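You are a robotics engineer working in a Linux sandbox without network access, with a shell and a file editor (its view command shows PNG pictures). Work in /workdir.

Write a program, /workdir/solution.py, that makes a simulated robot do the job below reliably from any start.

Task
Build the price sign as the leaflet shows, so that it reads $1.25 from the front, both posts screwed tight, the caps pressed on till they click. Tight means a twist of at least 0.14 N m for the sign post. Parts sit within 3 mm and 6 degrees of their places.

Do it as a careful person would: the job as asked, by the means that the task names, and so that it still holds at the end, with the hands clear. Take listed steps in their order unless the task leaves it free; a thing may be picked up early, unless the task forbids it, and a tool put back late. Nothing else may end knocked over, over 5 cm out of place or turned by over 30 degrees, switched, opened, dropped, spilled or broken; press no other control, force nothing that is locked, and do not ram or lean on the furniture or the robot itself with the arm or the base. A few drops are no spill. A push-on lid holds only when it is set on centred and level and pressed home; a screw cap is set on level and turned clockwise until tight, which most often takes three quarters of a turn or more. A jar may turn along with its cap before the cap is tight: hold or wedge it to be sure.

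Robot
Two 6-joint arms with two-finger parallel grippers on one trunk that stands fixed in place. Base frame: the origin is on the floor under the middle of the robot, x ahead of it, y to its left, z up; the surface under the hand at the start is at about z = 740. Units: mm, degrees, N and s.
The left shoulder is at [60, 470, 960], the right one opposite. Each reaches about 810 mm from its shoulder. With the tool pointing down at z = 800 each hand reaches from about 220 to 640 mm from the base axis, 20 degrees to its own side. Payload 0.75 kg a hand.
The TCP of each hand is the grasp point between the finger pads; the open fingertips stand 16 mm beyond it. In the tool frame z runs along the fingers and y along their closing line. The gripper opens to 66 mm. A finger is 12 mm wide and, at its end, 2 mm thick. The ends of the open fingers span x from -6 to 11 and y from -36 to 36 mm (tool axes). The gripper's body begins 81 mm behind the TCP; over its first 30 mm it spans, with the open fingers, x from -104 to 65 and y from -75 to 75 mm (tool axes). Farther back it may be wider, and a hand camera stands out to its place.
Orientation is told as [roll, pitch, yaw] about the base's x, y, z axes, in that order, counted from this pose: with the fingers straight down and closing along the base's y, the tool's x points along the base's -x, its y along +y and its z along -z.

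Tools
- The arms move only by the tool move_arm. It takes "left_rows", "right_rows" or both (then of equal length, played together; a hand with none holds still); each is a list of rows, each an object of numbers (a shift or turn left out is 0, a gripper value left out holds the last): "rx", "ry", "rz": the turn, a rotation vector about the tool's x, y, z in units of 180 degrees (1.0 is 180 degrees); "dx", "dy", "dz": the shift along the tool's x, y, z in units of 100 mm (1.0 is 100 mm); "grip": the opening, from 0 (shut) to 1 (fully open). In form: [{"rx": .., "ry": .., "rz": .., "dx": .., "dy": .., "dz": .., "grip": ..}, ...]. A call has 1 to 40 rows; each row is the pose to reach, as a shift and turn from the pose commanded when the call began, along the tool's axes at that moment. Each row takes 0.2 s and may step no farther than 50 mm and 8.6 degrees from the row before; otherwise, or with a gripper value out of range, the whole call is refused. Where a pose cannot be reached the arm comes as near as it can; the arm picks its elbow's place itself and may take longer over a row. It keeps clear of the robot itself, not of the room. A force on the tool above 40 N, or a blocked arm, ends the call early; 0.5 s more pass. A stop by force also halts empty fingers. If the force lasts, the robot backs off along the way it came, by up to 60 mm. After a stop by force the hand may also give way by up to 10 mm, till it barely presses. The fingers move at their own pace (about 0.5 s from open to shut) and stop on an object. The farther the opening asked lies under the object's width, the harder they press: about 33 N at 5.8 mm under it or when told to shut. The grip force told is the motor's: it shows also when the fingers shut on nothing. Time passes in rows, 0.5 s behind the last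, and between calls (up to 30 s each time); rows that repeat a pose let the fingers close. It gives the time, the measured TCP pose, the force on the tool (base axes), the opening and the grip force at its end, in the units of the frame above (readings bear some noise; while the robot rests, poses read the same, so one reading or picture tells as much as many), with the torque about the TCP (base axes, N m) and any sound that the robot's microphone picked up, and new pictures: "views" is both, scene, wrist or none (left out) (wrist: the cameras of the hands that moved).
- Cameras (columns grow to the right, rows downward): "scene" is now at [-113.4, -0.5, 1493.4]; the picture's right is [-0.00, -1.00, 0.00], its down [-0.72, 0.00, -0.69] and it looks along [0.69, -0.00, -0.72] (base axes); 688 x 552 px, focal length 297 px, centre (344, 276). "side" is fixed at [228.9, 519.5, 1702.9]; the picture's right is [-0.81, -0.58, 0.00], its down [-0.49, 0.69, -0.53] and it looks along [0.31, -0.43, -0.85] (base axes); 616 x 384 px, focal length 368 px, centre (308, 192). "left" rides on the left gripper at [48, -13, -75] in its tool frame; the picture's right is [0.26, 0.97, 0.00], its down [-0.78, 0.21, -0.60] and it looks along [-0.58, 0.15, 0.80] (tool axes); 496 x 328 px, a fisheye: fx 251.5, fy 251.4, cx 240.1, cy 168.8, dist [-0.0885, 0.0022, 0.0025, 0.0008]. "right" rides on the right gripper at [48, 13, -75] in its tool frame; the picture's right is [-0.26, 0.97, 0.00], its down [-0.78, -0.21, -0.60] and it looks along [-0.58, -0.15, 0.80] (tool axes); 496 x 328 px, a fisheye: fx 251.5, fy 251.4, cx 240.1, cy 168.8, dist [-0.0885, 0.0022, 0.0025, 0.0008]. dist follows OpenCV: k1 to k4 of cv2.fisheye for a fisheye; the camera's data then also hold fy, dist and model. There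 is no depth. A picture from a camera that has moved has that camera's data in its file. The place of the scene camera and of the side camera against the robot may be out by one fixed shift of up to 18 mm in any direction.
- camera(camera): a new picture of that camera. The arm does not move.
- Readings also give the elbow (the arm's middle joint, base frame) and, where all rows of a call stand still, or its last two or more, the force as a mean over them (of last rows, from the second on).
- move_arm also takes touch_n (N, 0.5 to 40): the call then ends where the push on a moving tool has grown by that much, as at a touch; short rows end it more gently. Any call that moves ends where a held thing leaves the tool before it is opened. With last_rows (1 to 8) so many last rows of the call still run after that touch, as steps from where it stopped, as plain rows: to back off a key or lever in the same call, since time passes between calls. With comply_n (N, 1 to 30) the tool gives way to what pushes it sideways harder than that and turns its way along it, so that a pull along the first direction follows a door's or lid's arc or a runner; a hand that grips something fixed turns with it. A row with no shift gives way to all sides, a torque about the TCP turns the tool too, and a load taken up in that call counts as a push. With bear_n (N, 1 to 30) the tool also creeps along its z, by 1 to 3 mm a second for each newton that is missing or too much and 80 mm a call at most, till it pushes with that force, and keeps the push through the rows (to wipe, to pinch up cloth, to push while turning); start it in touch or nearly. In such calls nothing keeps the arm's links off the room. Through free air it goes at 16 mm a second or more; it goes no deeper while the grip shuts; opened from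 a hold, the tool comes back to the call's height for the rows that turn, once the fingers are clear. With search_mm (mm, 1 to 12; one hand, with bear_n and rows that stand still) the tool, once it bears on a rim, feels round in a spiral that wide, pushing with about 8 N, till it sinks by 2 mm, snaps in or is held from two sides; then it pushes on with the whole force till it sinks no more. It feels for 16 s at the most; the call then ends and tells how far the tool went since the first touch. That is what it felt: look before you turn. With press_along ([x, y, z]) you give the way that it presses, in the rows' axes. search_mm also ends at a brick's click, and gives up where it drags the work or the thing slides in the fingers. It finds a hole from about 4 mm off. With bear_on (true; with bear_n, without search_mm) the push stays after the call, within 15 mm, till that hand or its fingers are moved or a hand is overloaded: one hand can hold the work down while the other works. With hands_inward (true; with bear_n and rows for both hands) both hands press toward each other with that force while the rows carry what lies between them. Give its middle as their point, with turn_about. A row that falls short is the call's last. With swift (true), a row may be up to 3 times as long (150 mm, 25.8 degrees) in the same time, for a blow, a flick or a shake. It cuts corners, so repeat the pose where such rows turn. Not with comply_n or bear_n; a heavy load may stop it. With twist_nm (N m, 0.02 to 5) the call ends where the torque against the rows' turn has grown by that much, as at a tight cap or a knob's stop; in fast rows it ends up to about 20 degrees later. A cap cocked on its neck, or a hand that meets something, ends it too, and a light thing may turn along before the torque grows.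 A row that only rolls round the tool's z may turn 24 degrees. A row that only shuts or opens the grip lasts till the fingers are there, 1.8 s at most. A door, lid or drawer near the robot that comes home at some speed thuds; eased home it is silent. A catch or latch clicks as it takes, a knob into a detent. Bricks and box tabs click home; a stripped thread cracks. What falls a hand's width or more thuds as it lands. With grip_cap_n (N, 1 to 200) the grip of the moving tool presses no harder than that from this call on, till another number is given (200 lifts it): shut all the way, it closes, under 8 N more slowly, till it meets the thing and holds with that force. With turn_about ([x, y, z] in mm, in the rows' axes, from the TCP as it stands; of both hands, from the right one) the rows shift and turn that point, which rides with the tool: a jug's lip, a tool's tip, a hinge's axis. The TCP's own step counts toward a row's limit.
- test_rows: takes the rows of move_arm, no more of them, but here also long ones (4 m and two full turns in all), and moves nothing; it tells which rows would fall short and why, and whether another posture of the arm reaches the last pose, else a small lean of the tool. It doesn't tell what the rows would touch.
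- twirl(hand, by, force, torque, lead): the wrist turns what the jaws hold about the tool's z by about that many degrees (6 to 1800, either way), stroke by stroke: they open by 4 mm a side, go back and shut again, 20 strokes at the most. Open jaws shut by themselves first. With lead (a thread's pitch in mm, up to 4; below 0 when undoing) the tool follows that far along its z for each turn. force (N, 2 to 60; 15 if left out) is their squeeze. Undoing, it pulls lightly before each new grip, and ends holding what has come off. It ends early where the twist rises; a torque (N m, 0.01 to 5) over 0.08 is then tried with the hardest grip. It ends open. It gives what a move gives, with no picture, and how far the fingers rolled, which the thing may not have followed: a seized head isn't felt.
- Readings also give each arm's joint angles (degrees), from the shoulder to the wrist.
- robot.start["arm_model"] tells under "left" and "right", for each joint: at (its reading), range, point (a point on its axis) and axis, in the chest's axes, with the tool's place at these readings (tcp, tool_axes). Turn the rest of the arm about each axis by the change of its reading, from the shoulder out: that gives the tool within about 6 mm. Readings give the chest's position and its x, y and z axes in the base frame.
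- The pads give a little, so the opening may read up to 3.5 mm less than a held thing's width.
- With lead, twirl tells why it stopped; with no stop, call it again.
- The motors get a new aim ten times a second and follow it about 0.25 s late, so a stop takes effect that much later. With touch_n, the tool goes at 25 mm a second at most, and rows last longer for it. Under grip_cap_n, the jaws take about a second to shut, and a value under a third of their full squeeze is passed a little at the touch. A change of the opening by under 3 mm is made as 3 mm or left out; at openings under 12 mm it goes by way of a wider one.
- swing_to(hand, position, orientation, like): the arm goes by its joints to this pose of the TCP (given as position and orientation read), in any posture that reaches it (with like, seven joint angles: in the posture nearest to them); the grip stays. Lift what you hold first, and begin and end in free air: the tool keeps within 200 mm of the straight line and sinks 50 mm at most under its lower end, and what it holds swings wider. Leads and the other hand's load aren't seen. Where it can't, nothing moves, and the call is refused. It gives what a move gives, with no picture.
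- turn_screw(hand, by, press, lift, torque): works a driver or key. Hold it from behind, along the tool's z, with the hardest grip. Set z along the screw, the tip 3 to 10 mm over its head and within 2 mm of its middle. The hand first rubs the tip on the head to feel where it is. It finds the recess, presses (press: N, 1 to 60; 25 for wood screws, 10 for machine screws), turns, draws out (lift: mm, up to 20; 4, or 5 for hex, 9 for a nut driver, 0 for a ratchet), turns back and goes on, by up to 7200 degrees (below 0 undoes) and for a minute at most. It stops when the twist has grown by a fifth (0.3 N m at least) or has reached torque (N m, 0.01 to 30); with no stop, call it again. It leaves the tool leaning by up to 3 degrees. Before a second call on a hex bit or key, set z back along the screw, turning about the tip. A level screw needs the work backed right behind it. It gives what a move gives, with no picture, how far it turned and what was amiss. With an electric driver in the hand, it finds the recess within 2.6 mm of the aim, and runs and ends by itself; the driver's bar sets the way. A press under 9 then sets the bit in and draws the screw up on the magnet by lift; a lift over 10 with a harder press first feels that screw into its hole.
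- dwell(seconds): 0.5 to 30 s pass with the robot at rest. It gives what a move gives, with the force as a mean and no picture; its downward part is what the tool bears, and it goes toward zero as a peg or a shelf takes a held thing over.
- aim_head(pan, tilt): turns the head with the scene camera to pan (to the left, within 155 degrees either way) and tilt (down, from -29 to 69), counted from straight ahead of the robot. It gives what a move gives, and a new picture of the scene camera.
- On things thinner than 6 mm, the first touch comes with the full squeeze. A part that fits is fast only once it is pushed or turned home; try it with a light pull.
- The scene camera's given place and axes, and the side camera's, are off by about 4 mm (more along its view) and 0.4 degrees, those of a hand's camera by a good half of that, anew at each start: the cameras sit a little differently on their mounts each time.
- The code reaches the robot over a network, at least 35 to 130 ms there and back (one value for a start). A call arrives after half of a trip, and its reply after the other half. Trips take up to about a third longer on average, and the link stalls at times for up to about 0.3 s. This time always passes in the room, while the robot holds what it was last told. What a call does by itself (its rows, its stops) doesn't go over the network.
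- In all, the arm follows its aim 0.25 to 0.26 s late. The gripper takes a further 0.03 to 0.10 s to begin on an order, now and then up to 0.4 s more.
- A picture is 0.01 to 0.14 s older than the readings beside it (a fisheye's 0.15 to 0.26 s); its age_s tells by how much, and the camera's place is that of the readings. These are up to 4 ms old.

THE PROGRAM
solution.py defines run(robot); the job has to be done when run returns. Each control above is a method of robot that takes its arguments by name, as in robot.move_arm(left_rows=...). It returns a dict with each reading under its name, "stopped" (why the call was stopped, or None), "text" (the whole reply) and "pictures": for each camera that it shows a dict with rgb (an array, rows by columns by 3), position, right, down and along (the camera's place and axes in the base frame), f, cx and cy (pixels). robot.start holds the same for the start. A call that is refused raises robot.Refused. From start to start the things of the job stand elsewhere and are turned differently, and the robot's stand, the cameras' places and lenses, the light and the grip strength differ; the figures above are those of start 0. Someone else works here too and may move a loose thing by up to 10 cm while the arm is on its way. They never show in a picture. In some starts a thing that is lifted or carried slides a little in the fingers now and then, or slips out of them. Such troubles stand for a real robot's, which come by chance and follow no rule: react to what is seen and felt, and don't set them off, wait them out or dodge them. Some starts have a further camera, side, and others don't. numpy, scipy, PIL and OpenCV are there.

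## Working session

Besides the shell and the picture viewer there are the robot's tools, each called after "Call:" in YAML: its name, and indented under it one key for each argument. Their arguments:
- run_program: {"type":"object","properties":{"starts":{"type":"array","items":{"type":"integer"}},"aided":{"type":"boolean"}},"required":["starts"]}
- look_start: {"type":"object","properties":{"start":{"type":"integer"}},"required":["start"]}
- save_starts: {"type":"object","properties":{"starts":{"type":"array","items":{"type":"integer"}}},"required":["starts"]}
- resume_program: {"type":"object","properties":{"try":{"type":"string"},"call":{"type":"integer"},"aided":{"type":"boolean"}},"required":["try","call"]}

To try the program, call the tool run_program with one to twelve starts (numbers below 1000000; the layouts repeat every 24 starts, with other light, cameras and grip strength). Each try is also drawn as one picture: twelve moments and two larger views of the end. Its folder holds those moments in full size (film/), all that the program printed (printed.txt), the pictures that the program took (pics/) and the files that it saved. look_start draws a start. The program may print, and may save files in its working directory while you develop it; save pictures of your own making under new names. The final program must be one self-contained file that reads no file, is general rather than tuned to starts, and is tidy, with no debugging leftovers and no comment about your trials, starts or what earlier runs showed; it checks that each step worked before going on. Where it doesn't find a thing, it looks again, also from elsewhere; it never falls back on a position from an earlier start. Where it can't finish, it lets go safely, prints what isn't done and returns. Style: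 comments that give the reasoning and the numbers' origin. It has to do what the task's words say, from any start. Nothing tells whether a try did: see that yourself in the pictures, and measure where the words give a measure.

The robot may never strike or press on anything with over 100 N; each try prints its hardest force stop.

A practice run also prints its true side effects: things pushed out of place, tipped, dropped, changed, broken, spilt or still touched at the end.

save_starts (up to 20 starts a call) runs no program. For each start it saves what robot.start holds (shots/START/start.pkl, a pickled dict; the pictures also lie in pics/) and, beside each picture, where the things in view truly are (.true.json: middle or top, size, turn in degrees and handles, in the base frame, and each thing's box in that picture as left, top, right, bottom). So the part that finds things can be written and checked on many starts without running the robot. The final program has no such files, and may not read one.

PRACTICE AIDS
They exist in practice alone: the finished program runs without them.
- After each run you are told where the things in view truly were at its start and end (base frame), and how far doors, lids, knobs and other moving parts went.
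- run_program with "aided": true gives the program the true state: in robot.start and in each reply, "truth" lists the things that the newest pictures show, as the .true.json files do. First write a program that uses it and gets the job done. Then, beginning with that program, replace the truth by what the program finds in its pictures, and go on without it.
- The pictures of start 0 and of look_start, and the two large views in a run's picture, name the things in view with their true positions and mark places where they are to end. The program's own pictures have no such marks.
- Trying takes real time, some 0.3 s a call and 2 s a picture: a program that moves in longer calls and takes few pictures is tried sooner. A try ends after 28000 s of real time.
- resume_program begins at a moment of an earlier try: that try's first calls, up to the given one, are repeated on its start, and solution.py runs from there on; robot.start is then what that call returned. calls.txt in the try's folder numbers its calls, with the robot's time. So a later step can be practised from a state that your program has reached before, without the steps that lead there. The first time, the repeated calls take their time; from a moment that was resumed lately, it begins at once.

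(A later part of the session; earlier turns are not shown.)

```bash
cd /workdir && cat src/i_finding.py
```

```text
# ---------------------------------------------------------------------------
# Finding things: colours say where a thing may be, its edges whether it is there.
# ---------------------------------------------------------------------------

# The table between the robot's deck, the leaflets, the neighbouring kit and the wall.
TABLE_GRID = np.array(list(itertools.product(np.arange(205, 745, 4.0), np.arange(-480, 700, 4.0), [TABLE])))


def likeness(view, camera):
    """For each stuff a picture that tells from 0 to 1 how much a pixel looks like it.
    Colours count against the table's, which takes out the light's strength and cast."""
    pixels = view.project(carry(inverse(camera.pose), TABLE_GRID[::23]))
    u, v = np.round(pixels[view.sees(pixels)]).astype(int).T
    smooth = cv2.GaussianBlur(view.rgb, (0, 0), 0.8) + 8
    table = smooth[v, u][smooth[v, u, 0] > 1.1 * smooth[v, u, 2]]  # wood is the only large thing redder than blue
    r, g, b = np.log(smooth / (np.median(table, 0) if len(table) else 128)).transpose(2, 0, 1)
    blue, red, yellow = ramp(b - r, 0.65, 0.95), ramp(r - g, 0.25, 0.55), ramp(g - b, 0.3, 0.6)
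    grey = np.maximum(ramp(b - r, 0.1, 0.25) * ramp(-r, 0.1, 0.3), ramp(-g, 0.55, 0.85))
    return {BLUE: blue, RED: red, YELLOW: yellow, WHITE: ramp(b, 0.2, 0.4) * (1 - blue), DARK: grey * (1 - blue) * (1 - red)}


def covered(view, camera, small, large):
    """The pixels on which these solids are seen, with a margin."""
    mask, back = np.zeros((view.height, view.width), np.uint8), inverse(camera.pose)
    for shape, place in small:
        points = carry(back @ place, shape.skin)
        points = points[unit(points)[:, 2] > 0.3]
        if len(points):
            cv2.fillConvexPoly(mask, cv2.convexHull(np.round(view.project(points)).astype(np.int32)), 1)
    rows, columns = np.mgrid[0:view.height:4, 0:view.width:4]
    far = view.rays(np.c_[columns.ravel(), rows.ravel()] + 1.5) * 2000
    for shape, place in large:
        there = inverse(back @ place)
        hidden = shape.hides(there[:3, 3], carry(there, far), 0).reshape(rows.shape)
        mask |= np.kron(hidden, np.ones((4, 4), np.uint8))[:view.height, :view.width]
    return (cv2.dilate(mask, np.ones((5, 5), np.uint8)) > 0) | ~view.usable


UNSEEN = 0.3  # what a hidden point counts, between the 0 of a wrong look and the 1 of the right one


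def peaks(scores, places, most):
    """The best few (score, place) that lie apart."""
    found = []
    while len(found) < most and scores.max(initial=0) > 0.42:
        found.append((scores.max(), places[scores.argmax()]))
        scores = np.where(length(places - found[-1][1]) < 25, 0, scores)
    return found


def colour_sightings(view, camera, like, hidden, points, rests, grid, most):
    """The few (score, pose) at which a thing's points fall best on its colour. rests are the ways in which
    it may lie at the origin, grid the places to try."""
    back = inverse(camera.pose)
    image = cv2.GaussianBlur(np.where(hidden, UNSEEN, like).astype(np.float32), (0, 0), 0.8)
    wide = cv2.dilate(image, np.ones((7, 7), np.uint8))

    def values(image, P):
        P = carry(back, P)
        return np.where(P[..., 2] > 20, view.sample(image, view.project(P)), UNSEEN).mean(1)

    found, kept = [], []
    for rest in rests:
        turned = carry(rest, points)
        places = grid[np.concatenate([values(wide, part[:, None] + turned[:6]) > 0.5 for part in np.array_split(grid, 4)])]
        if len(places):
            places = places[::len(places) // 8000 + 1]
            found += [(score, shifted(rest, at)) for score, at in peaks(values(image, places[:, None] + turned), places, most)]
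    for score, place in sorted(found, key=lambda item: -item[0]):
        if len(kept) < most and all(length(carry(place, points) - carry(other, points)).mean() > 12 for _, other in kept):
            kept.append((score, place))
    return kept


def post_sightings(view, camera, hidden, grid, most):
    """Chrome has no colour of its own: the few (score, pose) at which a post's sides fall best on edges."""
    level = np.log(cv2.GaussianBlur(view.rgb, (0, 0), 0.7) + 12)
    du, dv = (cv2.Sobel(level, cv2.CV_32F, *order, scale=1 / 8) for order in ((1, 0), (0, 1)))
    # For each of twelve directions, where an edge runs that way rather than across it.
    edges = np.array([cv2.dilate(ramp(length(c * du + s * dv) - 1.5 * length(c * dv - s * du), 0.005, 0.04), np.ones((2, 2)))
                      for c, s in zip(np.cos(np.arange(12) * np.pi / 12), np.sin(np.arange(12) * np.pi / 12))])
    edges[:, hidden] = UNSEEN
    back = inverse(camera.pose)
    grid = grid[view.sees(view.project(carry(back, grid + 20 * UP))) & (carry(back, grid)[:, 2] > 20)]
    side, scores = unit(np.cross(UP, grid - camera.pose[:3, 3])), np.zeros(len(grid))
    rows = SHAPES["post"].rounds[::4, 2:4]
    for radius, z in rows:
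        ends = [view.project(carry(back, grid + s * radius * side + z * UP)) for s in (-1, 1)]
        direction = np.round(np.arctan2(*(ends[1] - ends[0]).T[::-1]) * 12 / np.pi).astype(int) % 12
        for u, v in (np.ceil(end).astype(int).T for end in ends):
            scores += edges[direction, v.clip(0, view.height - 1), u.clip(0, view.width - 1)] / (2 * len(rows))
    return [(score, pose(at)) for score, at in peaks(scores, grid, most)]


def scattered(points):
    return np.random.default_rng(0).permutation(points)[:90]


def turns(angles, rest=pose()):
    return [pose(R=rot_z(angle)) @ rest for angle in angles]


# For each kind: its stuff, points that show this stuff, and how it may stand on the table.
# The rack and the stand, which face the robot, are known by the plain rims of the tiles and of the red card in them.
LOOKS = {
    "rack": (YELLOW, scattered([np.add(at, (0.84 * x, -3, z)) for kind, at in CONTENTS["rack"]
                                for x in (SHAPES[kind].low[0], SHAPES[kind].high[0]) for z in range(18, 72, 9)]),
             turns(range(-130, -49, 4))),
    "stand": (RED, scattered([(x, 20, z) for x in range(-88, 89, 11)
                              for z in (21 if abs(x) > 70 else 74 - 14 * (x / 95) ** 2, 81 - 14 * (x / 95) ** 2)]),
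              turns(range(-130, -49, 8))),
    "base": (BLUE, scattered(SHAPES["base"].skin * 0.96), turns(range(0, 180, 4))),
    "tile rail": (DARK, scattered(SHAPES["tile rail"].skin * (1, 0.8, 0.9)), turns(range(0, 180, 3))),
    "grooved rail": (DARK, scattered(SHAPES["grooved rail"].skin * (1, 0.8, 0.9)), turns(range(0, 180, 3))),
    "cap": (RED, scattered(SHAPES["cap"].skin * 0.8), turns([0])),
    "post": (CHROME, None, None),
}
# The stuffs for which each kind could be taken.
MISTAKEN = {"base": (DARK,), "rack": (DARK,), "stand": (DARK,), "tile rail": (DARK, CHROME),
            "grooved rail": (DARK, CHROME), "tile": (YELLOW, DARK, CHROME), "point tile": (YELLOW, DARK, CHROME),
            "cap": (RED,), "header card": (RED, WHITE, DARK), "foot card": (WHITE, DARK), "post": ()}
# Slots that tell the base's front from its back, and the tile rail from the grooved one: points in the
# slots, and the steps from there to points that are plain on either.
MARKS = {"base": ([(x, FOOT_SLOT_Y, BASE_TOP - 1) for x in range(-14, 15, 4)], [(0, -2 * FOOT_SLOT_Y, 0)]),
         "tile rail": ([(x, 0, 19) for x in (-86, -80, -74, -4, 4, 74, 80, 86)], [(0, -7.5, 1), (0, 7.5, 1)])}


def in_sight(view, camera, points, hiders):
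    """The pixels of points in the room, and which of them the picture shows."""
    P = carry(inverse(camera.pose), points)
    pixels = view.project(P)
    seen = (P[:, 2] > 5) & view.sees(pixels)
    for shape, place in hiders:
        back = inverse(place)
        seen[seen] = ~shape.hides(carry(back, camera.pose[:3, 3]), carry(back, points[seen]), 0.5)
    return pixels, seen


def slot_contrast(view, camera, kind, place, hiders):
    """How much darker, as a logarithm, a base's or rail's marks are than plain; None if they are hidden."""
    points, steps = MARKS["base" if kind == "base" else "tile rail"]
    points = np.add(points, (0, 0, 2 * (kind == "grooved rail")))
    levels, seen = [], True
    for step in [(0, 0, 0)] + steps:
        pixels, shown = in_sight(view, camera, carry(place, points + step), hiders)
        levels.append(np.log(view.sample(view.rgb, pixels[None])[0].mean(1) + 8))
        seen = seen & shown
    return float(np.mean((np.mean(levels[1:], 0) - levels[0])[seen])) if np.sum(seen) >= 4 else None


# The middle lines of the price's characters, in mm on a tile's face.
STROKES = {"$": [(7, 11), (4, 16), (-3, 16), (-7, 11), (-5, 5), (5, -5), (7, -11), (3, -16), (-4, -16), (-7, -11)],
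           "1": [(-4, 12), (3, 17), (3, -18)],
           "2": [(-7, 10), (-4, 17), (3, 17), (7, 11), (5, 3), (-6, -13), (-7, -17), (8, -17)],
           "5": [(7, 17), (-6, 17), (-6, 1), (0, 5), (6, 1), (7, -10), (3, -17), (-3, -17), (-7, -10)]}


def read_tile(view, camera, tile, hiders):
    """How well a tile's face matches each character; nothing if the face is hidden."""
    x, z = np.meshgrid(np.arange(-16, 17.0), np.arange(69, 13, -1.0))
    points = carry(tile.pose, np.c_[x.ravel(), np.full(x.size, -TILE_THICK / 2), z.ravel()])
    pixels, seen = in_sight(view, camera, points, hiders)
    if seen.mean() < 0.95:
        return {}
    level = np.log(view.sample(view.rgb, pixels.reshape(*x.shape, 2))[..., 0] + 8)
    ink, scores = (np.percentile(level, 85, axis=1, keepdims=True) - level).astype(np.float32), {}
    for sign, stroke in STROKES.items():
        glyph = cv2.polylines(np.zeros((48, 26), np.float32), [np.array(stroke) * (1, -1) + (13, 24)], False, 1, 3)
        scores[sign] = cv2.matchTemplate(ink, cv2.GaussianBlur(glyph, (0, 0), 1.3), cv2.TM_CCOEFF_NORMED).max()
    return scores


STATION_HEIGHT = 995.0  # the fingers then pass 90 mm above the tallest loose thing
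SWEEP = [np.array([x, y, TABLE]) for x in (540.0, 360.0) for y in (300.0, 100.0, -100.0, -300.0, 500.0)]


class Finding(Room):
    def __init__(self, robot):
        super().__init__(robot)
        self.head, self.views = None, []

    def expect(self, kind):
        """A thing of the kit that is yet to be found."""
        body = self.add(kind, pose(), np.zeros(6))
        body.lost = True
        for part, at in CONTENTS.get(kind, ()):
            self.add(part, pose(at), sigmas((2, 1, 0.6) if kind == "stand" else (0.5, 0.4, 0.3), (1.5, 0.4, 0.5)), body)
        return body

    def overview(self):
        view = View(self.robot.camera(camera="scene")["pictures"]["scene"])
        if self.head is None:
            self.head = self.belief.add(Body("camera", view.given), sigmas(9.0, 0.4))
        return view, self.head

    def lay(self, body, place, shift, angle):
        """The body lies on the table at place, give or take so many mm and degrees."""
        self.belief.put(body, None, place, np.zeros(6))
        self.belief.loosen(body, on_table(body, shift, angle))

    def sightings(self, body, view, camera):
        stuff, points, rests = LOOKS[body.kind]
        known = [other for other in self.bodies if not other.missing]
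        small = [(other.shape, other.pose) for other in known if stuff in MISTAKEN[other.kind]]
        small += [solid for arm in self.arms.values() if arm is not camera.parent for solid in arm.solids()]
        hidden = covered(view, camera, small, FIXTURES + [(NEIGHBOUR_KIT, rack.pose) for rack in known if rack.kind == "rack"])
        if stuff == CHROME:
            grid = TABLE_GRID
            for other in known:
                at, shape = carry(inverse(other.pose), grid), other.shape
                grid = grid[np.any((at < shape.low - 9) | (at > shape.high + 9), 1)]
            return post_sightings(view, camera, hidden, grid, 8)
        view.likeness = view.likeness or likeness(view, camera)
        return colour_sightings(view, camera, view.likeness[stuff], hidden, points, rests, TABLE_GRID, 5)

    def search(self, body, view, camera):
        """Looks for a lost body all over one picture."""
        hiders, shape = self.hiders(camera, body, True), self.whole(body)
        old, finds = (body.parent, body.place), []
        facing = body.pose[:3, 0] if self.riders(body) else None
        for score, place in self.sightings(body, view, camera):
            self.lay(body, place, *((15.0, 6.0) if body.kind == "stand" else (5.0, 3.0)))
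            match = self.belief.match(view, camera, body, hiders, shape=shape)
            # A far cap is too small for its edges to tell; chrome, which has only edges, must show them well.
            share = match.share if match else score * (body.kind == "cap")
            if share > (0.76 if body.kind == "post" else 0.5) and share + score > 1.1:
                place = place @ nudge(match.moved) if match else place
                if body.kind == "base" and facing is not None:  # what is built on it may hide its slot
                    place = place @ pose(R=rot_z(180 * (place[:3, 0] @ facing < 0)))
                else:
                    place = self.made_out(body, place, view, camera, hiders)
                finds += [] if place is None else [(share + score, place)]
        if not finds:
            self.belief.put(body, *old, sigmas(3.0, 3.0))
            body.lost = True
            return False
        place = max(finds, key=lambda find: find[0])[1]
        body.place, body.checked = place, False
        self.lay(body, standing(*place[:2, 3], yaw_of(place)), 10.0 + length(place[:3, 3] - camera.pose[:3, 3]) / 200, 2.5)
        match = self.belief.match(view, camera, body, hiders, shape=shape)
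        if match and match.share > 0.5:
            self.belief.accept(match, camera, body)
        return True

    def made_out(self, body, place, view, camera, hiders):
        """The pose of a find, a base's turned to have its slot in front; None if the find stands in another thing
        or is the other rail."""
        others = [(other.shape, other.pose) for other in self.bodies if not other.missing and not other.rides_on(body)]
        if clearance([(body.shape, place)], others, 1) < -4:
            return None
        if body.kind != "base" and not body.kind.endswith("rail"):
            return place
        contrast = slot_contrast(view, camera, body.kind, place, hiders)
        if contrast is None:
            return None
        if body.kind == "base":
            return place @ pose(R=rot_z(180 * (contrast < 0))) if abs(contrast) > 0.15 else None
        # The tile rail's slots are darker by 0.7 and more; the grooved rail is plain there to within 0.1.
        return place if (contrast > 0.35) == (body.kind == "tile rail") else None

    def review(self, views):
        """Fits all that the pictures (view, camera) show, and notes which loose things are no longer where they were.
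        Gives for each body in view the best share of its outline that was found."""
        shares, plain = {}, set()
        for view, camera in views:
            for body, match in self.study(view, camera).items():
                shares[body] = max(match.share, shares.get(body, 0.0))
                plain |= {body} if len(match.outline.pixels) > (18 if body.kind == "cap" else 45) else set()
        for body in plain:
            body.checked |= shares[body] > (0.68 if body.kind == "post" else 0.55)
            vouched = any(shares[other] > 0.6 for other in plain if other.rides_on(body))
            if body.parent is None and shares[body] < (0.25 if body.checked else 0.42) and not vouched:
                body.lost = True
        return shares

    def look(self, *arms):
        self.call("dwell", seconds=0.5)  # the pictures are a quarter of a second old
        self.views = [(self.picture(arm), arm.camera) for arm in arms]
        return self.review(self.views)

    def search_all(self, views):
        for kind in LOOKS:
            for body in self.all(kind):
                # The red card would pass for a cap.
                if body.lost and not (kind == "cap" and self.all("stand")[0].lost):
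                    any(self.search(body, *view) for view in views)

    def peer(self, point, tried, yaws=range(-120, 121, 30)):
        """Looks down on a point between a hand's fingers, from a place that is not among those tried for it."""
        options = []
        for arm, yaw, ahead in itertools.product(self.arms.values(), yaws, (140, 70, 200)):
            at = point[:2] - ahead * rot_z(yaw)[:2, 0]
            for height in (STATION_HEIGHT, STATION_HEIGHT + 60):
                q = arm.aim(pose((*at, height), tool_axes(yaw)), 1)
                new = min([length(at - old) for aim, old in tried if length(aim - point) < 60] + [160])
                if reserve(q) > 5 and new > 60:
                    cost = (np.abs(q - arm.q).max() / 90 + abs(ahead - 140) / 100 + (height - STATION_HEIGHT) / 50
                            + 3 * bool(arm.held) - new / 60)
                    options.append((cost, at, arm, q))
        for _, at, arm, q in sorted(options, key=lambda option: option[0]):
            if self.room(arm, q, self.obstacles(arm, other_arm=False), 25) >= 25:
                tried.append((point, at))
                self.travel(arm, q, None if arm.held else FULL_OPENING)
                return self.look(arm)
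        self.views = []
        return {}

    def find(self, patience):
        """Looks from ever more places until all loose things are found and have been seen from close by."""
        tried, swept, misses, overviewed = [], [], collections.Counter(), False
        for _ in range(patience):
            self.search_all(self.views)
            doubtful = [body for body in self.bodies if body.parent is None and (body.lost or not body.checked)]
            if not doubtful:
                return
            # Posts first, since the arms keep clear only of those that they know.
            body = min(doubtful, key=lambda body: (body.lost, body.kind != "post"))
            if not body.lost:
                share = self.peer(body.pose[:3, 3], tried).get(body, 0.0)
                misses[body] += 1
                if not body.checked and misses[body] % 3 == 0:
                    body.checked, body.lost = share > 0.5, share <= 0.5
            elif not overviewed:
                for arm in self.arms.values():
                    self.withdraw(arm)
                self.views, overviewed = [self.overview()], True
            else:
                # Where it was seen last, then ever farther from there.
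                last = body.pose[:3, 3] * (1, 1, 0) + TABLE * UP
                points = SWEEP + [last] * int(last[0] > 0)
                swept.append(min(points, key=lambda point: length(point - last) * (last[0] > 0)
                                 + 250 * sum(length(point - old) < 1 for old in swept)))
                self.peer(swept[-1], tried)

    def read_tiles(self, rack):
        """The tile for each character of the price."""
        tiles, tried, read = self.all("tile"), [], {}
        for x in (0, -50, 50, 0, -50, 50):
            facing = int(yaw_of(rack.pose)) + 90
            shares = self.peer(carry(rack.pose, (x, 30, 0)), tried, (facing, facing - 20, facing + 20))
            for (view, camera), tile in itertools.product(self.views, tiles):
                scores = read_tile(view, camera, tile, self.hiders(camera, tile)) if shares.get(tile, 0) > 0.6 else {}
                sign = max(scores, key=scores.get, default=None)
                # The right character matches by about 0.9, the most similar wrong one by 0.75.
                if sign and scores[sign] > read.get(sign, (0.82, None))[0]:
                    read[sign] = scores[sign], tile
            if len({tile for _, tile in read.values()}) == len(STROKES):
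                return {".": self.all("point tile")[0], **{sign: tile for sign, (_, tile) in read.items()}}
        raise Stuck("the tiles cannot be read")
```

```bash
cd /workdir && cat src/g_arm.py src/h_room.py
```

```text
# ---------------------------------------------------------------------------
# The arms: where they truly are, and how to bring them somewhere.
# ---------------------------------------------------------------------------

# How far an arm is off its readings, from fitting pictures in many postures: joint offsets, their
# change with the angle (sine, cosine), the gears' play, the arm's foot, and the tool's seat.
PLAY = np.array([0.04, 0.04, 0.04, 0.22, 0.08, 0.26])
ARM_SIGMAS = np.r_[0.7, 0.7, 0.8, 1.5, 1.4, 1.6, np.full(12, 0.2), PLAY, sigmas(4.5, 0.2), sigmas(0.5, 0.2)]
# A moving joint trails its command by this many degrees (friction).
FRICTION = np.array([0.13, 0.80, 0.40, 0.10, 0.20, 0.16])
# Degrees that each joint gives for a N m, from pulling at a heavy thing.
SOFTNESS = np.array([0.8, 0.25, 0.27, 2.0, 1.3, 6.0])
# The joints' ranges, less a reserve; the elbow and the wrist are kept off their straight postures.
LOWEST = np.array([-150.0, -95.0, 26.0, -168.0, 18.0, -168.0])
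HIGHEST = np.array([150.0, 67.0, 168.0, 168.0, 120.0, 168.0])


class Stuck(Exception):
    """A step did not work; the caller looks again and retries."""


def sag(hand, q):
    """What the command must differ from q to bear the arm's weight; fitted to moves in free air."""
    J = jacobian(hand, q)
    down = -forward(hand, q)[2, :3]
    levers = down @ (J[:3] + np.radians(np.cross(J[3:].T, -110 * UP)).T) * 57.3  # of the hand's middle, mm
    return np.array([0, -0.004, -0.0015, -0.012, -0.007, 0]) * levers + (0, 0.77, 0, 0, 0, 0)


def give(hand, q, force):
    """What the command must differ from q for the tool to push with a force (base axes)."""
    return SOFTNESS * ((force @ forward(hand, q)[:3, :3]) @ jacobian(hand, q)[:3]) * 0.0573


class Arm:
    def __init__(self, hand):
        self.hand = hand
        self.errors = np.zeros(len(ARM_SIGMAS))
        self.q = self.command = self.opening = self.slots = self.camera = None
        self.lags = np.array([-FRICTION, FRICTION])  # the command's lead going down and up, learnt as it moves
        self.held = self.hold = None  # the part in the fingers and the grip on it

    def friction(self):
        return (self.lags[1] - self.lags[0]) / 2

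    def leading(self, q, lead=0.0):
        """The command that holds a posture with so many degrees of friction or strain taken up."""
        return forward(self.hand, q + sag(self.hand, q) + self.lags.mean(0) + lead)

    def bent(self, q):
        e, a = self.errors, np.radians(q)
        return q + e[:6] + e[6:12] * np.sin(a) + e[12:18] * np.cos(a) + e[18:24]

    def pose_at(self, q):
        foot = pose(SHOULDER[self.hand])
        return (foot @ nudge(self.errors[24:30]) @ inverse(foot) @ forward(self.hand, self.bent(q))
                @ nudge(self.errors[30:]))

    def refresh(self):
        self.pose = self.pose_at(self.q)

    def slope(self, size):
        J, a = jacobian(self.hand, self.bent(self.q)), np.radians(self.q)
        rows = np.zeros((6, size))
        rows[:, self.slots] = np.c_[J, J * np.sin(a), J * np.cos(a), J,
                                    transfer(shifted(self.pose, -SHOULDER[self.hand])), np.eye(6)]
        return rows

    def correct(self, step):
        self.errors = self.errors + step
        self.refresh()

    def aim(self, T, rounds=2):
        """The joint readings at which the tool is truly at T, or None if that is out of reach."""
        read = T
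        for _ in range(rounds):
            q = joints(self.hand, read)
            if q is None:
                return None
            read = read @ inverse(self.pose_at(q)) @ T
        return joints(self.hand, read)

    def solids(self, q=None, opening=None, tool=None):
        q = self.q if q is None else q
        upper, fore, _ = links(self.hand, q)
        tool, opening = self.pose_at(q) if tool is None else tool, self.opening if opening is None else opening
        return hand_solids(self.hand, tool, opening) + [(FOREARM_SOLID, fore), (UPPER_ARM_SOLID, upper)]


def reserve(q):
    """Degrees left to the nearest joint limit; below 0 if the posture is not to be used."""
    return -99.0 if q is None else float(np.minimum(q - LOWEST, HIGHEST - q).min())


def row_of(start, T):
    return dict(zip(("dx", "dy", "dz", "rx", "ry", "rz"), (gap(start, T) / sigmas(100.0, 180.0)).tolist()))


class Rig:
    """The robot's controls, with the arms' state kept up to date."""

    def __init__(self, robot):
        self.robot, self.belief, self.clicks = robot, Belief(), 0
        self.arms = {hand: Arm(hand) for hand in HANDS}
        self.left, self.right = self.arms.values()
        for arm in self.arms.values():
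            self.belief.add(arm, ARM_SIGMAS)
            arm.camera = self.belief.add(Body("camera", MOUNT[arm.hand], arm), sigmas((1.6, 1.3, 2.8), 0.25))
        self.read(robot.start)

    def other(self, arm):
        return self.arms[OTHER[arm.hand]]

    def read(self, reply):
        self.reply = reply
        heard = [line for line in reply.get("text", "").split("\n") if line.startswith("heard")]
        self.clicks += any("snap" in line or "click" in line for line in heard)
        for arm in self.arms.values():
            q = joints(arm.hand, read_pose(reply, arm.hand))
            told = np.delete(reply[arm.hand + "_joint angles"], 2)
            if q is None or np.abs(q - told).max() > 3:
                q = told
            if arm.q is not None:
                # A joint that has moved may have crossed its play.
                kept = np.exp(-np.maximum(np.abs(q - arm.q) - 0.1, 0) / 1.0)
                slots = slice(arm.slots.start + 18, arm.slots.start + 24)
                self.belief.rewrite(slots, np.eye(len(self.belief.spread))[slots] * kept[:, None],
                                    PLAY * np.sqrt(1 - kept ** 2))
                arm.errors[18:24] *= kept
                # What the model of the errors leaves out grows with the way that the joints go.
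                index = arm.slots.start + np.arange(6)
                self.belief.spread[index, index] += 0.012 ** 2 * np.minimum(np.abs(q - arm.q), 60)
            arm.q, arm.opening = q, reply[arm.hand + "_grip_width"]
            arm.refresh()
        return reply

    def call(self, name, **arguments):
        return self.read(getattr(self.robot, name)(**arguments))

    def swing(self, arm, q):
        """A move by the joints through free air; after it the commanded pose is known."""
        arm.command = T = arm.leading(q)
        self.call("swing_to", hand=arm.hand, position=T[:3, 3].tolist(), like=np.insert(q, 2, 0).tolist(),
                  orientation=Rotation.from_matrix(T[:3, :3] @ DOWN).as_euler("xyz", degrees=True).tolist())

    def play(self, arm, commands, opening=None, **options):
        """Sends commanded poses as rows. Gives why the call stopped, or None."""
        for first in range(0, len(commands), 40):
            part = commands[first:first + 40]
            rows = [row_of(arm.command, T) for T in part]
            if opening is not None:
                rows[0]["grip"] = float(np.clip(opening / FULL_OPENING, 0, 1))
            reply = self.call("move_arm", **{arm.hand + "_rows": rows}, **options)
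            arm.command = part[-1]
            if reply["stopped"]:
                self.anchor(arm)
                return reply["stopped"]
        return None

    def anchor(self, arm):
        """After a stop the commanded pose is only roughly the measured one; a swing on the spot fixes it."""
        measured = read_pose(self.reply, arm.hand)
        try:
            self.swing(arm, arm.q)
        except self.robot.Refused:
            arm.command = measured

    def follow(self, arm, path, speed, opening=None, push=None, free=True, **options):
        """Goes along joint postures at about speed mm/s, easing in and out. The command leads each joint
        by its sag and by its friction in the direction it moves, so that the arm arrives where asked.
        push is a force that the tool is to exert on the way; only free moves teach about the friction."""
        hand, path = arm.hand, np.array([arm.q, *path])
        poses = [forward(hand, q) for q in path]
        steps = np.array([gap(A, B) for A, B in zip(poses, poses[1:])])
        # In rows of 0.2 s; a degree counts as 5 mm, which keeps the turns within the rows' limit.
        rows = np.r_[0, np.cumsum(np.maximum(length(steps[:, :3]), 5 * length(steps[:, 3:])) + 1e-6)] / (0.2 * speed)
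        count = int(np.ceil(rows[-1] + min(rows[-1], 2.0)))
        ease = np.minimum(np.arange(count) + 1, np.arange(count, 0, -1)).clip(max=3)
        way = np.array([np.interp(np.cumsum(ease) / ease.sum() * rows[-1], rows, column) for column in path.T]).T
        stops = [(arm.q, np.zeros(6))]
        for q in way:
            at, heading = stops[-1]
            # Starting a joint scatters it by 0.12 degrees, so for less it is left alone.
            moves = (np.abs(q - at) > 0.12) | (np.sign(q - at) * heading > 0)
            stops.append((np.where(moves, q, at), np.where(moves, np.sign(q - at), heading)))
        headings = np.array([heading for _, heading in stops])
        # Most of the friction is taken up before a joint sets out, since a long row is aimed less exactly.
        waiting, commands = 0.7 * headings[np.abs(headings).argmax(0), range(6)], []
        for at, heading in stops:
            strain = np.zeros(6) if push is None else give(hand, at, push)
            lead = np.where(heading != 0, heading, waiting + (waiting == 0) * np.clip(strain / FRICTION, -1, 1))
            commands.append(arm.leading(at, lead * arm.friction() + strain))
        stopped = self.play(arm, in_steps(arm.command, commands), opening, **options)
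        miss = (at - arm.q) * np.abs(heading)
        if free and not stopped and np.abs(miss).max() < 2.0:
            # Half of a miss is the scatter of single moves; a quarter holds for the other direction too.
            arm.lags = arm.lags + miss * np.where([heading < 0, heading > 0], 0.5, 0.25)
            friction = np.clip(arm.friction(), 0.5 * FRICTION, 2 * FRICTION)
            arm.lags = np.clip(arm.lags.mean(0), -2.5, 2.5) + np.outer((-1, 1), friction)
        return stopped

    def line(self, arm, goal, start=None, step=12.0):
        """Postures along the straight way to a true tool pose, or None if one is out of reach."""
        start = arm.pose if start is None else start
        way = gap(start, goal)
        count = int(max(length(way[:3]), 3 * length(way[3:])) / step) + 1
        path = [arm.aim(between(start, goal, (i + 1) / count)) for i in range(count)]
        return None if any(reserve(q) < -6 for q in path) else path

    def slide(self, arm, goal, speed=60.0, opening=None, **options):
        path = self.line(arm, goal)
        if path is None:
            raise Stuck("a straight move is out of reach")
        return self.follow(arm, path, speed, opening, **options)

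    def relax(self, arm):
        """Takes the strain off the arm, so that it does not spring when it lets go."""
        self.play(arm, in_steps(arm.command, [arm.leading(arm.q)]))

    def grip(self, arm, opening, **options):
        return self.play(arm, [arm.command] * 2, opening, **options)


def in_steps(start, commands, longest=48.0):
    """The same commands, with rows put in between where a step would be too long for one."""
    rows = []
    for T in commands:
        way = gap(start, T)
        count = int(max(length(way[:3]) / longest, length(way[3:]) / 8.3)) + 1
        rows += [between(start, T, (i + 1) / count) for i in range(count)]
        start = T
    return rows


# ---------------------------------------------------------------------------
# The room: what is in the way, free paths, and looking.
# ---------------------------------------------------------------------------

# The robot's own deck, the wall on the left at its nearest, and the leaflets that lean back behind the kit.
FIXTURES = [(Shape().block((-400, 185), (-700, 700), (600, 835), 60), pose()),
            (Shape().block((-400, 1100), (648, 800), (600, 1600), 200), pose()),
            (Shape().solid([(x, y, z) for x, z in ((748, TABLE), (1000, TABLE), (880, 1015), (1000, 1015))
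                            for y in (-280, 400)], 60), pose())]
NEIGHBOUR_KIT = Shape().block((270, 1000), (-330, 330), (0, 150), 60)  # in the tile rack's frame
POST_SURROUND = Shape().pillar(0, 0, 40, 0, POST_TOP + 10)
REST = {hand: joints(hand, pose((265, -ROLL_SIGN[hand] * 430, 1040), tool_axes())) for hand in HANDS}


class Room(Rig):
    def __init__(self, robot):
        super().__init__(robot)
        self.bodies = []

    def add(self, kind, place, sigma, parent=None):
        self.bodies.append(self.belief.add(Body(kind, place, parent), sigma))
        return self.bodies[-1]

    def all(self, *kinds):
        return [body for body in self.bodies if body.kind in kinds]

    def obstacles(self, arm, skip=(), wary=False, other_arm=True):
        """What the arm must not touch. Wary, it gives the standing posts, which tip easily, a wide berth."""
        found = FIXTURES + [(NEIGHBOUR_KIT, rack.pose) for rack in self.all("rack")]
        for body in self.bodies:
            if body not in skip and not body.rides_on(arm) and (other_arm or not body.rides_on(self.other(arm))):
                loose_post = wary and body.kind == "post" and body.parent is None
                found.append((POST_SURROUND if loose_post else body.shape, body.pose))
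        return found + self.other(arm).solids() if other_arm else found

    def room(self, arm, q, obstacles, far, opening=None, load=True):
        """The clearance of the arm, and of what it holds, in a posture."""
        solids = arm.solids(q, opening)
        if load and arm.held is not None:
            solids.append((arm.held.shape, arm.pose_at(q) @ arm.held.place))
        return clearance(solids, obstacles, min(far, above_table(solids)))

    def free(self, arm, path, obstacles, margin, ends):
        """Whether a path of postures keeps the margin; over its ends it may be as tight as they are."""
        tools = [forward(arm.hand, q) for q in path]
        travel = np.cumsum([length((B - A)[:2, 3]) + 2 * length(gap(A, B)[3:]) for A, B in zip(tools[:1] + tools, tools)])
        needed = np.minimum(margin, np.minimum(ends[0] + 0.1 * travel, ends[1] + 0.1 * (travel[-1] - travel)) - 2)
        order = sorted(range(len(path)), key=lambda i: i % 4)
        return all(self.room(arm, path[i], obstacles, margin) >= needed[i] for i in order)

    def route(self, arm, goal, wary):
        """Postures from here to the goal, by way of postures that lift the hand as little as will do."""
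        obstacles, margin = self.obstacles(arm, wary=wary), 35 if wary else 14
        ends = [self.room(arm, q, obstacles, margin) for q in (arm.q, goal)]
        if wary and min(ends) < 0:
            obstacles = self.obstacles(arm)
            ends = [self.room(arm, q, obstacles, margin) for q in (arm.q, goal)]
        # The hand is wide, so it may have to roll before it sets out or after it has arrived.
        detours = (lambda a, b: [], lambda a, b: [np.r_[a[:5], b[5]]], lambda a, b: [np.r_[b[:5], a[5]]])
        for lifts, detour in itertools.product(((40, 80, 130), (40,)), detours):
            up, down = ladder(arm.hand, arm.q, lifts), ladder(arm.hand, goal, lifts)
            for i, j in sorted(itertools.product(range(len(up)), range(len(down))), key=sum):
                path = joint_line(arm.hand, up[:i + 1] + detour(up[i], down[j]) + down[j::-1])
                if self.free(arm, path, obstacles, margin, ends):
                    return path[1:]
        return None

    def travel(self, arm, goal, opening=None, onward=0.0):
        """Goes to a posture or a true tool pose by a free path. The other arm gives way, also for
        the stretch that the tool is to go onward from there."""
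        q = arm.aim(goal) if np.ndim(goal) == 2 else goal
        if reserve(q) < -6:
            raise Stuck("a pose is out of the %s arm's reach" % arm.hand)
        self.make_room(arm, [q, joints(arm.hand, forward(arm.hand, q) @ pose((0, 0, onward)))])
        path = self.route(arm, q, True)
        if path is None:
            self.withdraw(self.other(arm))
            path = self.route(arm, q, True) or self.route(arm, q, False)
        if path is None:
            raise Stuck("no free path for the %s arm" % arm.hand)
        stopped = self.follow(arm, path, 150 if arm.held else 200, opening)
        if stopped:
            raise Stuck("the %s arm was stopped: %s" % (arm.hand, stopped))

    def make_room(self, arm, postures):
        other = self.other(arm)
        if any(clearance(arm.solids(q, FULL_OPENING), other.solids(), 40) < 40 for q in postures if q is not None):
            self.withdraw(other)

    def withdraw(self, arm):
        if np.abs(arm.q - REST[arm.hand]).max() < 5:
            return
        path = self.route(arm, REST[arm.hand], True) or self.route(arm, REST[arm.hand], False)
        if path is None or self.follow(arm, path, 200):
            raise Stuck("the %s arm could not withdraw" % arm.hand)

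    def picture(self, arm):
        view = View(self.robot.camera(camera=arm.hand)["pictures"][arm.hand])
        mask_fingers(view, arm.camera.place, arm.opening)
        return view

    def riders(self, body):
        return [other for other in self.bodies if other is not body and other.rides_on(body)]

    def whole(self, body):
        """The shape of a body with all that stands in it. These parts are square to it, or turned about."""
        shape = Shape()
        for part in [body] + self.riders(body):
            shape.join(part.shape, gap(body.pose, part.pose)[:3])
        return shape

    def hiders(self, camera, body, whole=False):
        found = [(other.shape, other.pose) for other in self.bodies
                 if not (other is body or other.missing or whole and other.rides_on(body))]
        for arm in self.arms.values():
            if arm is not camera.parent:
                found += [solid for solid in arm.solids() if solid[0] is not LENS_SOLID]
        return found + FIXTURES[:1]

    def slack(self, body):
        """How far a body may have been displaced unnoticed, as a covariance."""
        if isinstance(body.parent, Arm):  # flat pads let it slide and turn in their plane
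            return spread_about(inverse(body.place), sigmas((3, 0.5, 3), (1, 6, 1)) * flushness(body))
        if body.parent is None:
            return on_table(body, 6.0, 3.0)
        return np.diag((sigmas((1.5, 1.0, 2.0), 2.0) if body.play is None else body.play) ** 2)

    def widened(self, match, view, camera, body, hiders, **options):
        """In place of a poor match, a clearly better one that has the body displaced."""
        if match.share < 0.68:
            wider = self.belief.match(view, camera, body, hiders, self.slack(body), **options)
            if wider and wider.share > max(0.7, match.share + 0.15) and len(wider.outline.pixels) > 30:
                return wider
        return match

    def study(self, view, camera):
        """Fits all that a picture shows. Gives the matches."""
        back, matches = inverse(camera.pose), {}
        near = [body for body in self.bodies if not body.missing and length((back @ body.pose)[:3, 3]) < NEAR]
        # Large, clear things first: once they have placed the camera, small ones are not mistaken.
        near.sort(key=lambda body: FITTING_ORDER.index(body.kind))
        # One straight edge is easily taken for the next, so things with parts in them are first placed as a whole.
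        holders = [body for body in near if body.parent is None and self.riders(body)]
        for body in holders:
            hiders, options = self.hiders(camera, body, True), dict(shape=self.whole(body), trueness=0.7)
            match = self.belief.match(view, camera, body, hiders, **options)
            if match and len(match.outline.pixels) > 70:
                matches[body] = match = self.widened(match, view, camera, body, hiders, **options)
                if match.share > 0.6:
                    self.belief.accept(match, camera, body)
        for first_round in (True, False):
            for body in list(near):
                hiders = self.hiders(camera, body)
                match = self.belief.match(view, camera, body, hiders)
                if match is None:
                    if not first_round or matches:
                        near.remove(body)
                    continue
                if first_round and (match.share < 0.7 or match.reach > 10 and len(match.outline.pixels) < 70):
                    continue
                if body not in holders:
                    match = self.widened(match, view, camera, body, hiders)
                if match.share >= (SEEN if match.reach <= 10 else 0.6):
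                    self.belief.accept(match, camera, body)
                matches.setdefault(body, match)
                near.remove(body)
        return matches

    def calibrate_camera(self, arm):
        """The open fingers show how the camera sits on the hand."""
        view = View(self.robot.camera(camera=arm.hand)["pictures"][arm.hand])
        fingers = Shape()
        fingers.edges = np.vstack([FINGER_OUTLINE[side].edges + np.eye(14)[1] * side * arm.opening / 2
                                   for side in (-1, 1)])
        hand = self.belief.add(Body("fingers", pose(), arm), np.zeros(6))
        match = self.belief.match(view, arm.camera, hand, [], shape=fingers)
        if match and match.share > SEEN:
            self.belief.accept(match, arm.camera, hand)


NEAR = 480.0  # farther things are too small in a picture to be measured
SEEN = 0.45  # the share of a thing's outline that has to be found; clutter gives up to about 0.35


def flushness(body):
    """A card lies flush with the pads, so it is better known out of their plane than a thick part is."""
    return np.where(sigmas((0, 1, 0), (1, 0, 1)) * body.kind.endswith("card"), 0.25, 1.0)


def on_table(body, shift, angle):
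    """The covariance of a thing that may have slid and turned on the table by so many mm and degrees."""
    upright = body.place[2, 2] > 0.9
    tilt, angle = 0.05 if upright else 2.0, 0.0 if upright and body.kind in ROUND else angle
    return spread_about(pose(R=body.place[:3, :3].T), sigmas((shift, shift, 0.1 if upright else 1.0), (tilt, tilt, angle)))


FITTING_ORDER = ["base", "rack", "stand", "header card", "tile rail", "grooved rail", "foot card", "tile",
                 "point tile", "cap", "post"]


def above_table(solids):
    return min(np.min(shape.skin @ T[2, :3]) + T[2, 3] for shape, T in solids) - TABLE


def ladder(hand, q, lifts):
    """Ever higher postures: the tool goes straight up, drawn in as far as the arm's reach requires;
    from there on the whole arm swings up."""
    T, rungs = forward(hand, q), [q]
    inward = unit((SHOULDER[hand] - T[:3, 3] + T[:3, 2] * WRIST_TO_TCP) * (1, 1, 0))
    for by in lifts:
        lifted = (joints(hand, shifted(T, by * (UP + share * inward))) for share in (0, 0.25, 0.5))
        rungs += [p for p in lifted if reserve(p) >= min(0, reserve(q)) and np.abs(p - q).max() < 100][:1]
    while len(rungs) < 7 and rungs[-1][1] - 8 > LOWEST[1]:
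        rungs.append(rungs[-1] - (0, 8, 0, 0, 0, 0))
    return rungs


def joint_line(hand, corners):
    path = [corners[0]]
    for a, b in zip(corners, corners[1:]):
        span = np.abs(b - a) @ (9, 9, 7, 2.5, 3.5, 1.8)  # about how many mm the hand's far points move
        if span > 1e-6:
            path += list(np.linspace(a, b, int(span / 22) + 2)[1:])
    return path if len(path) > 1 else path * 2
```

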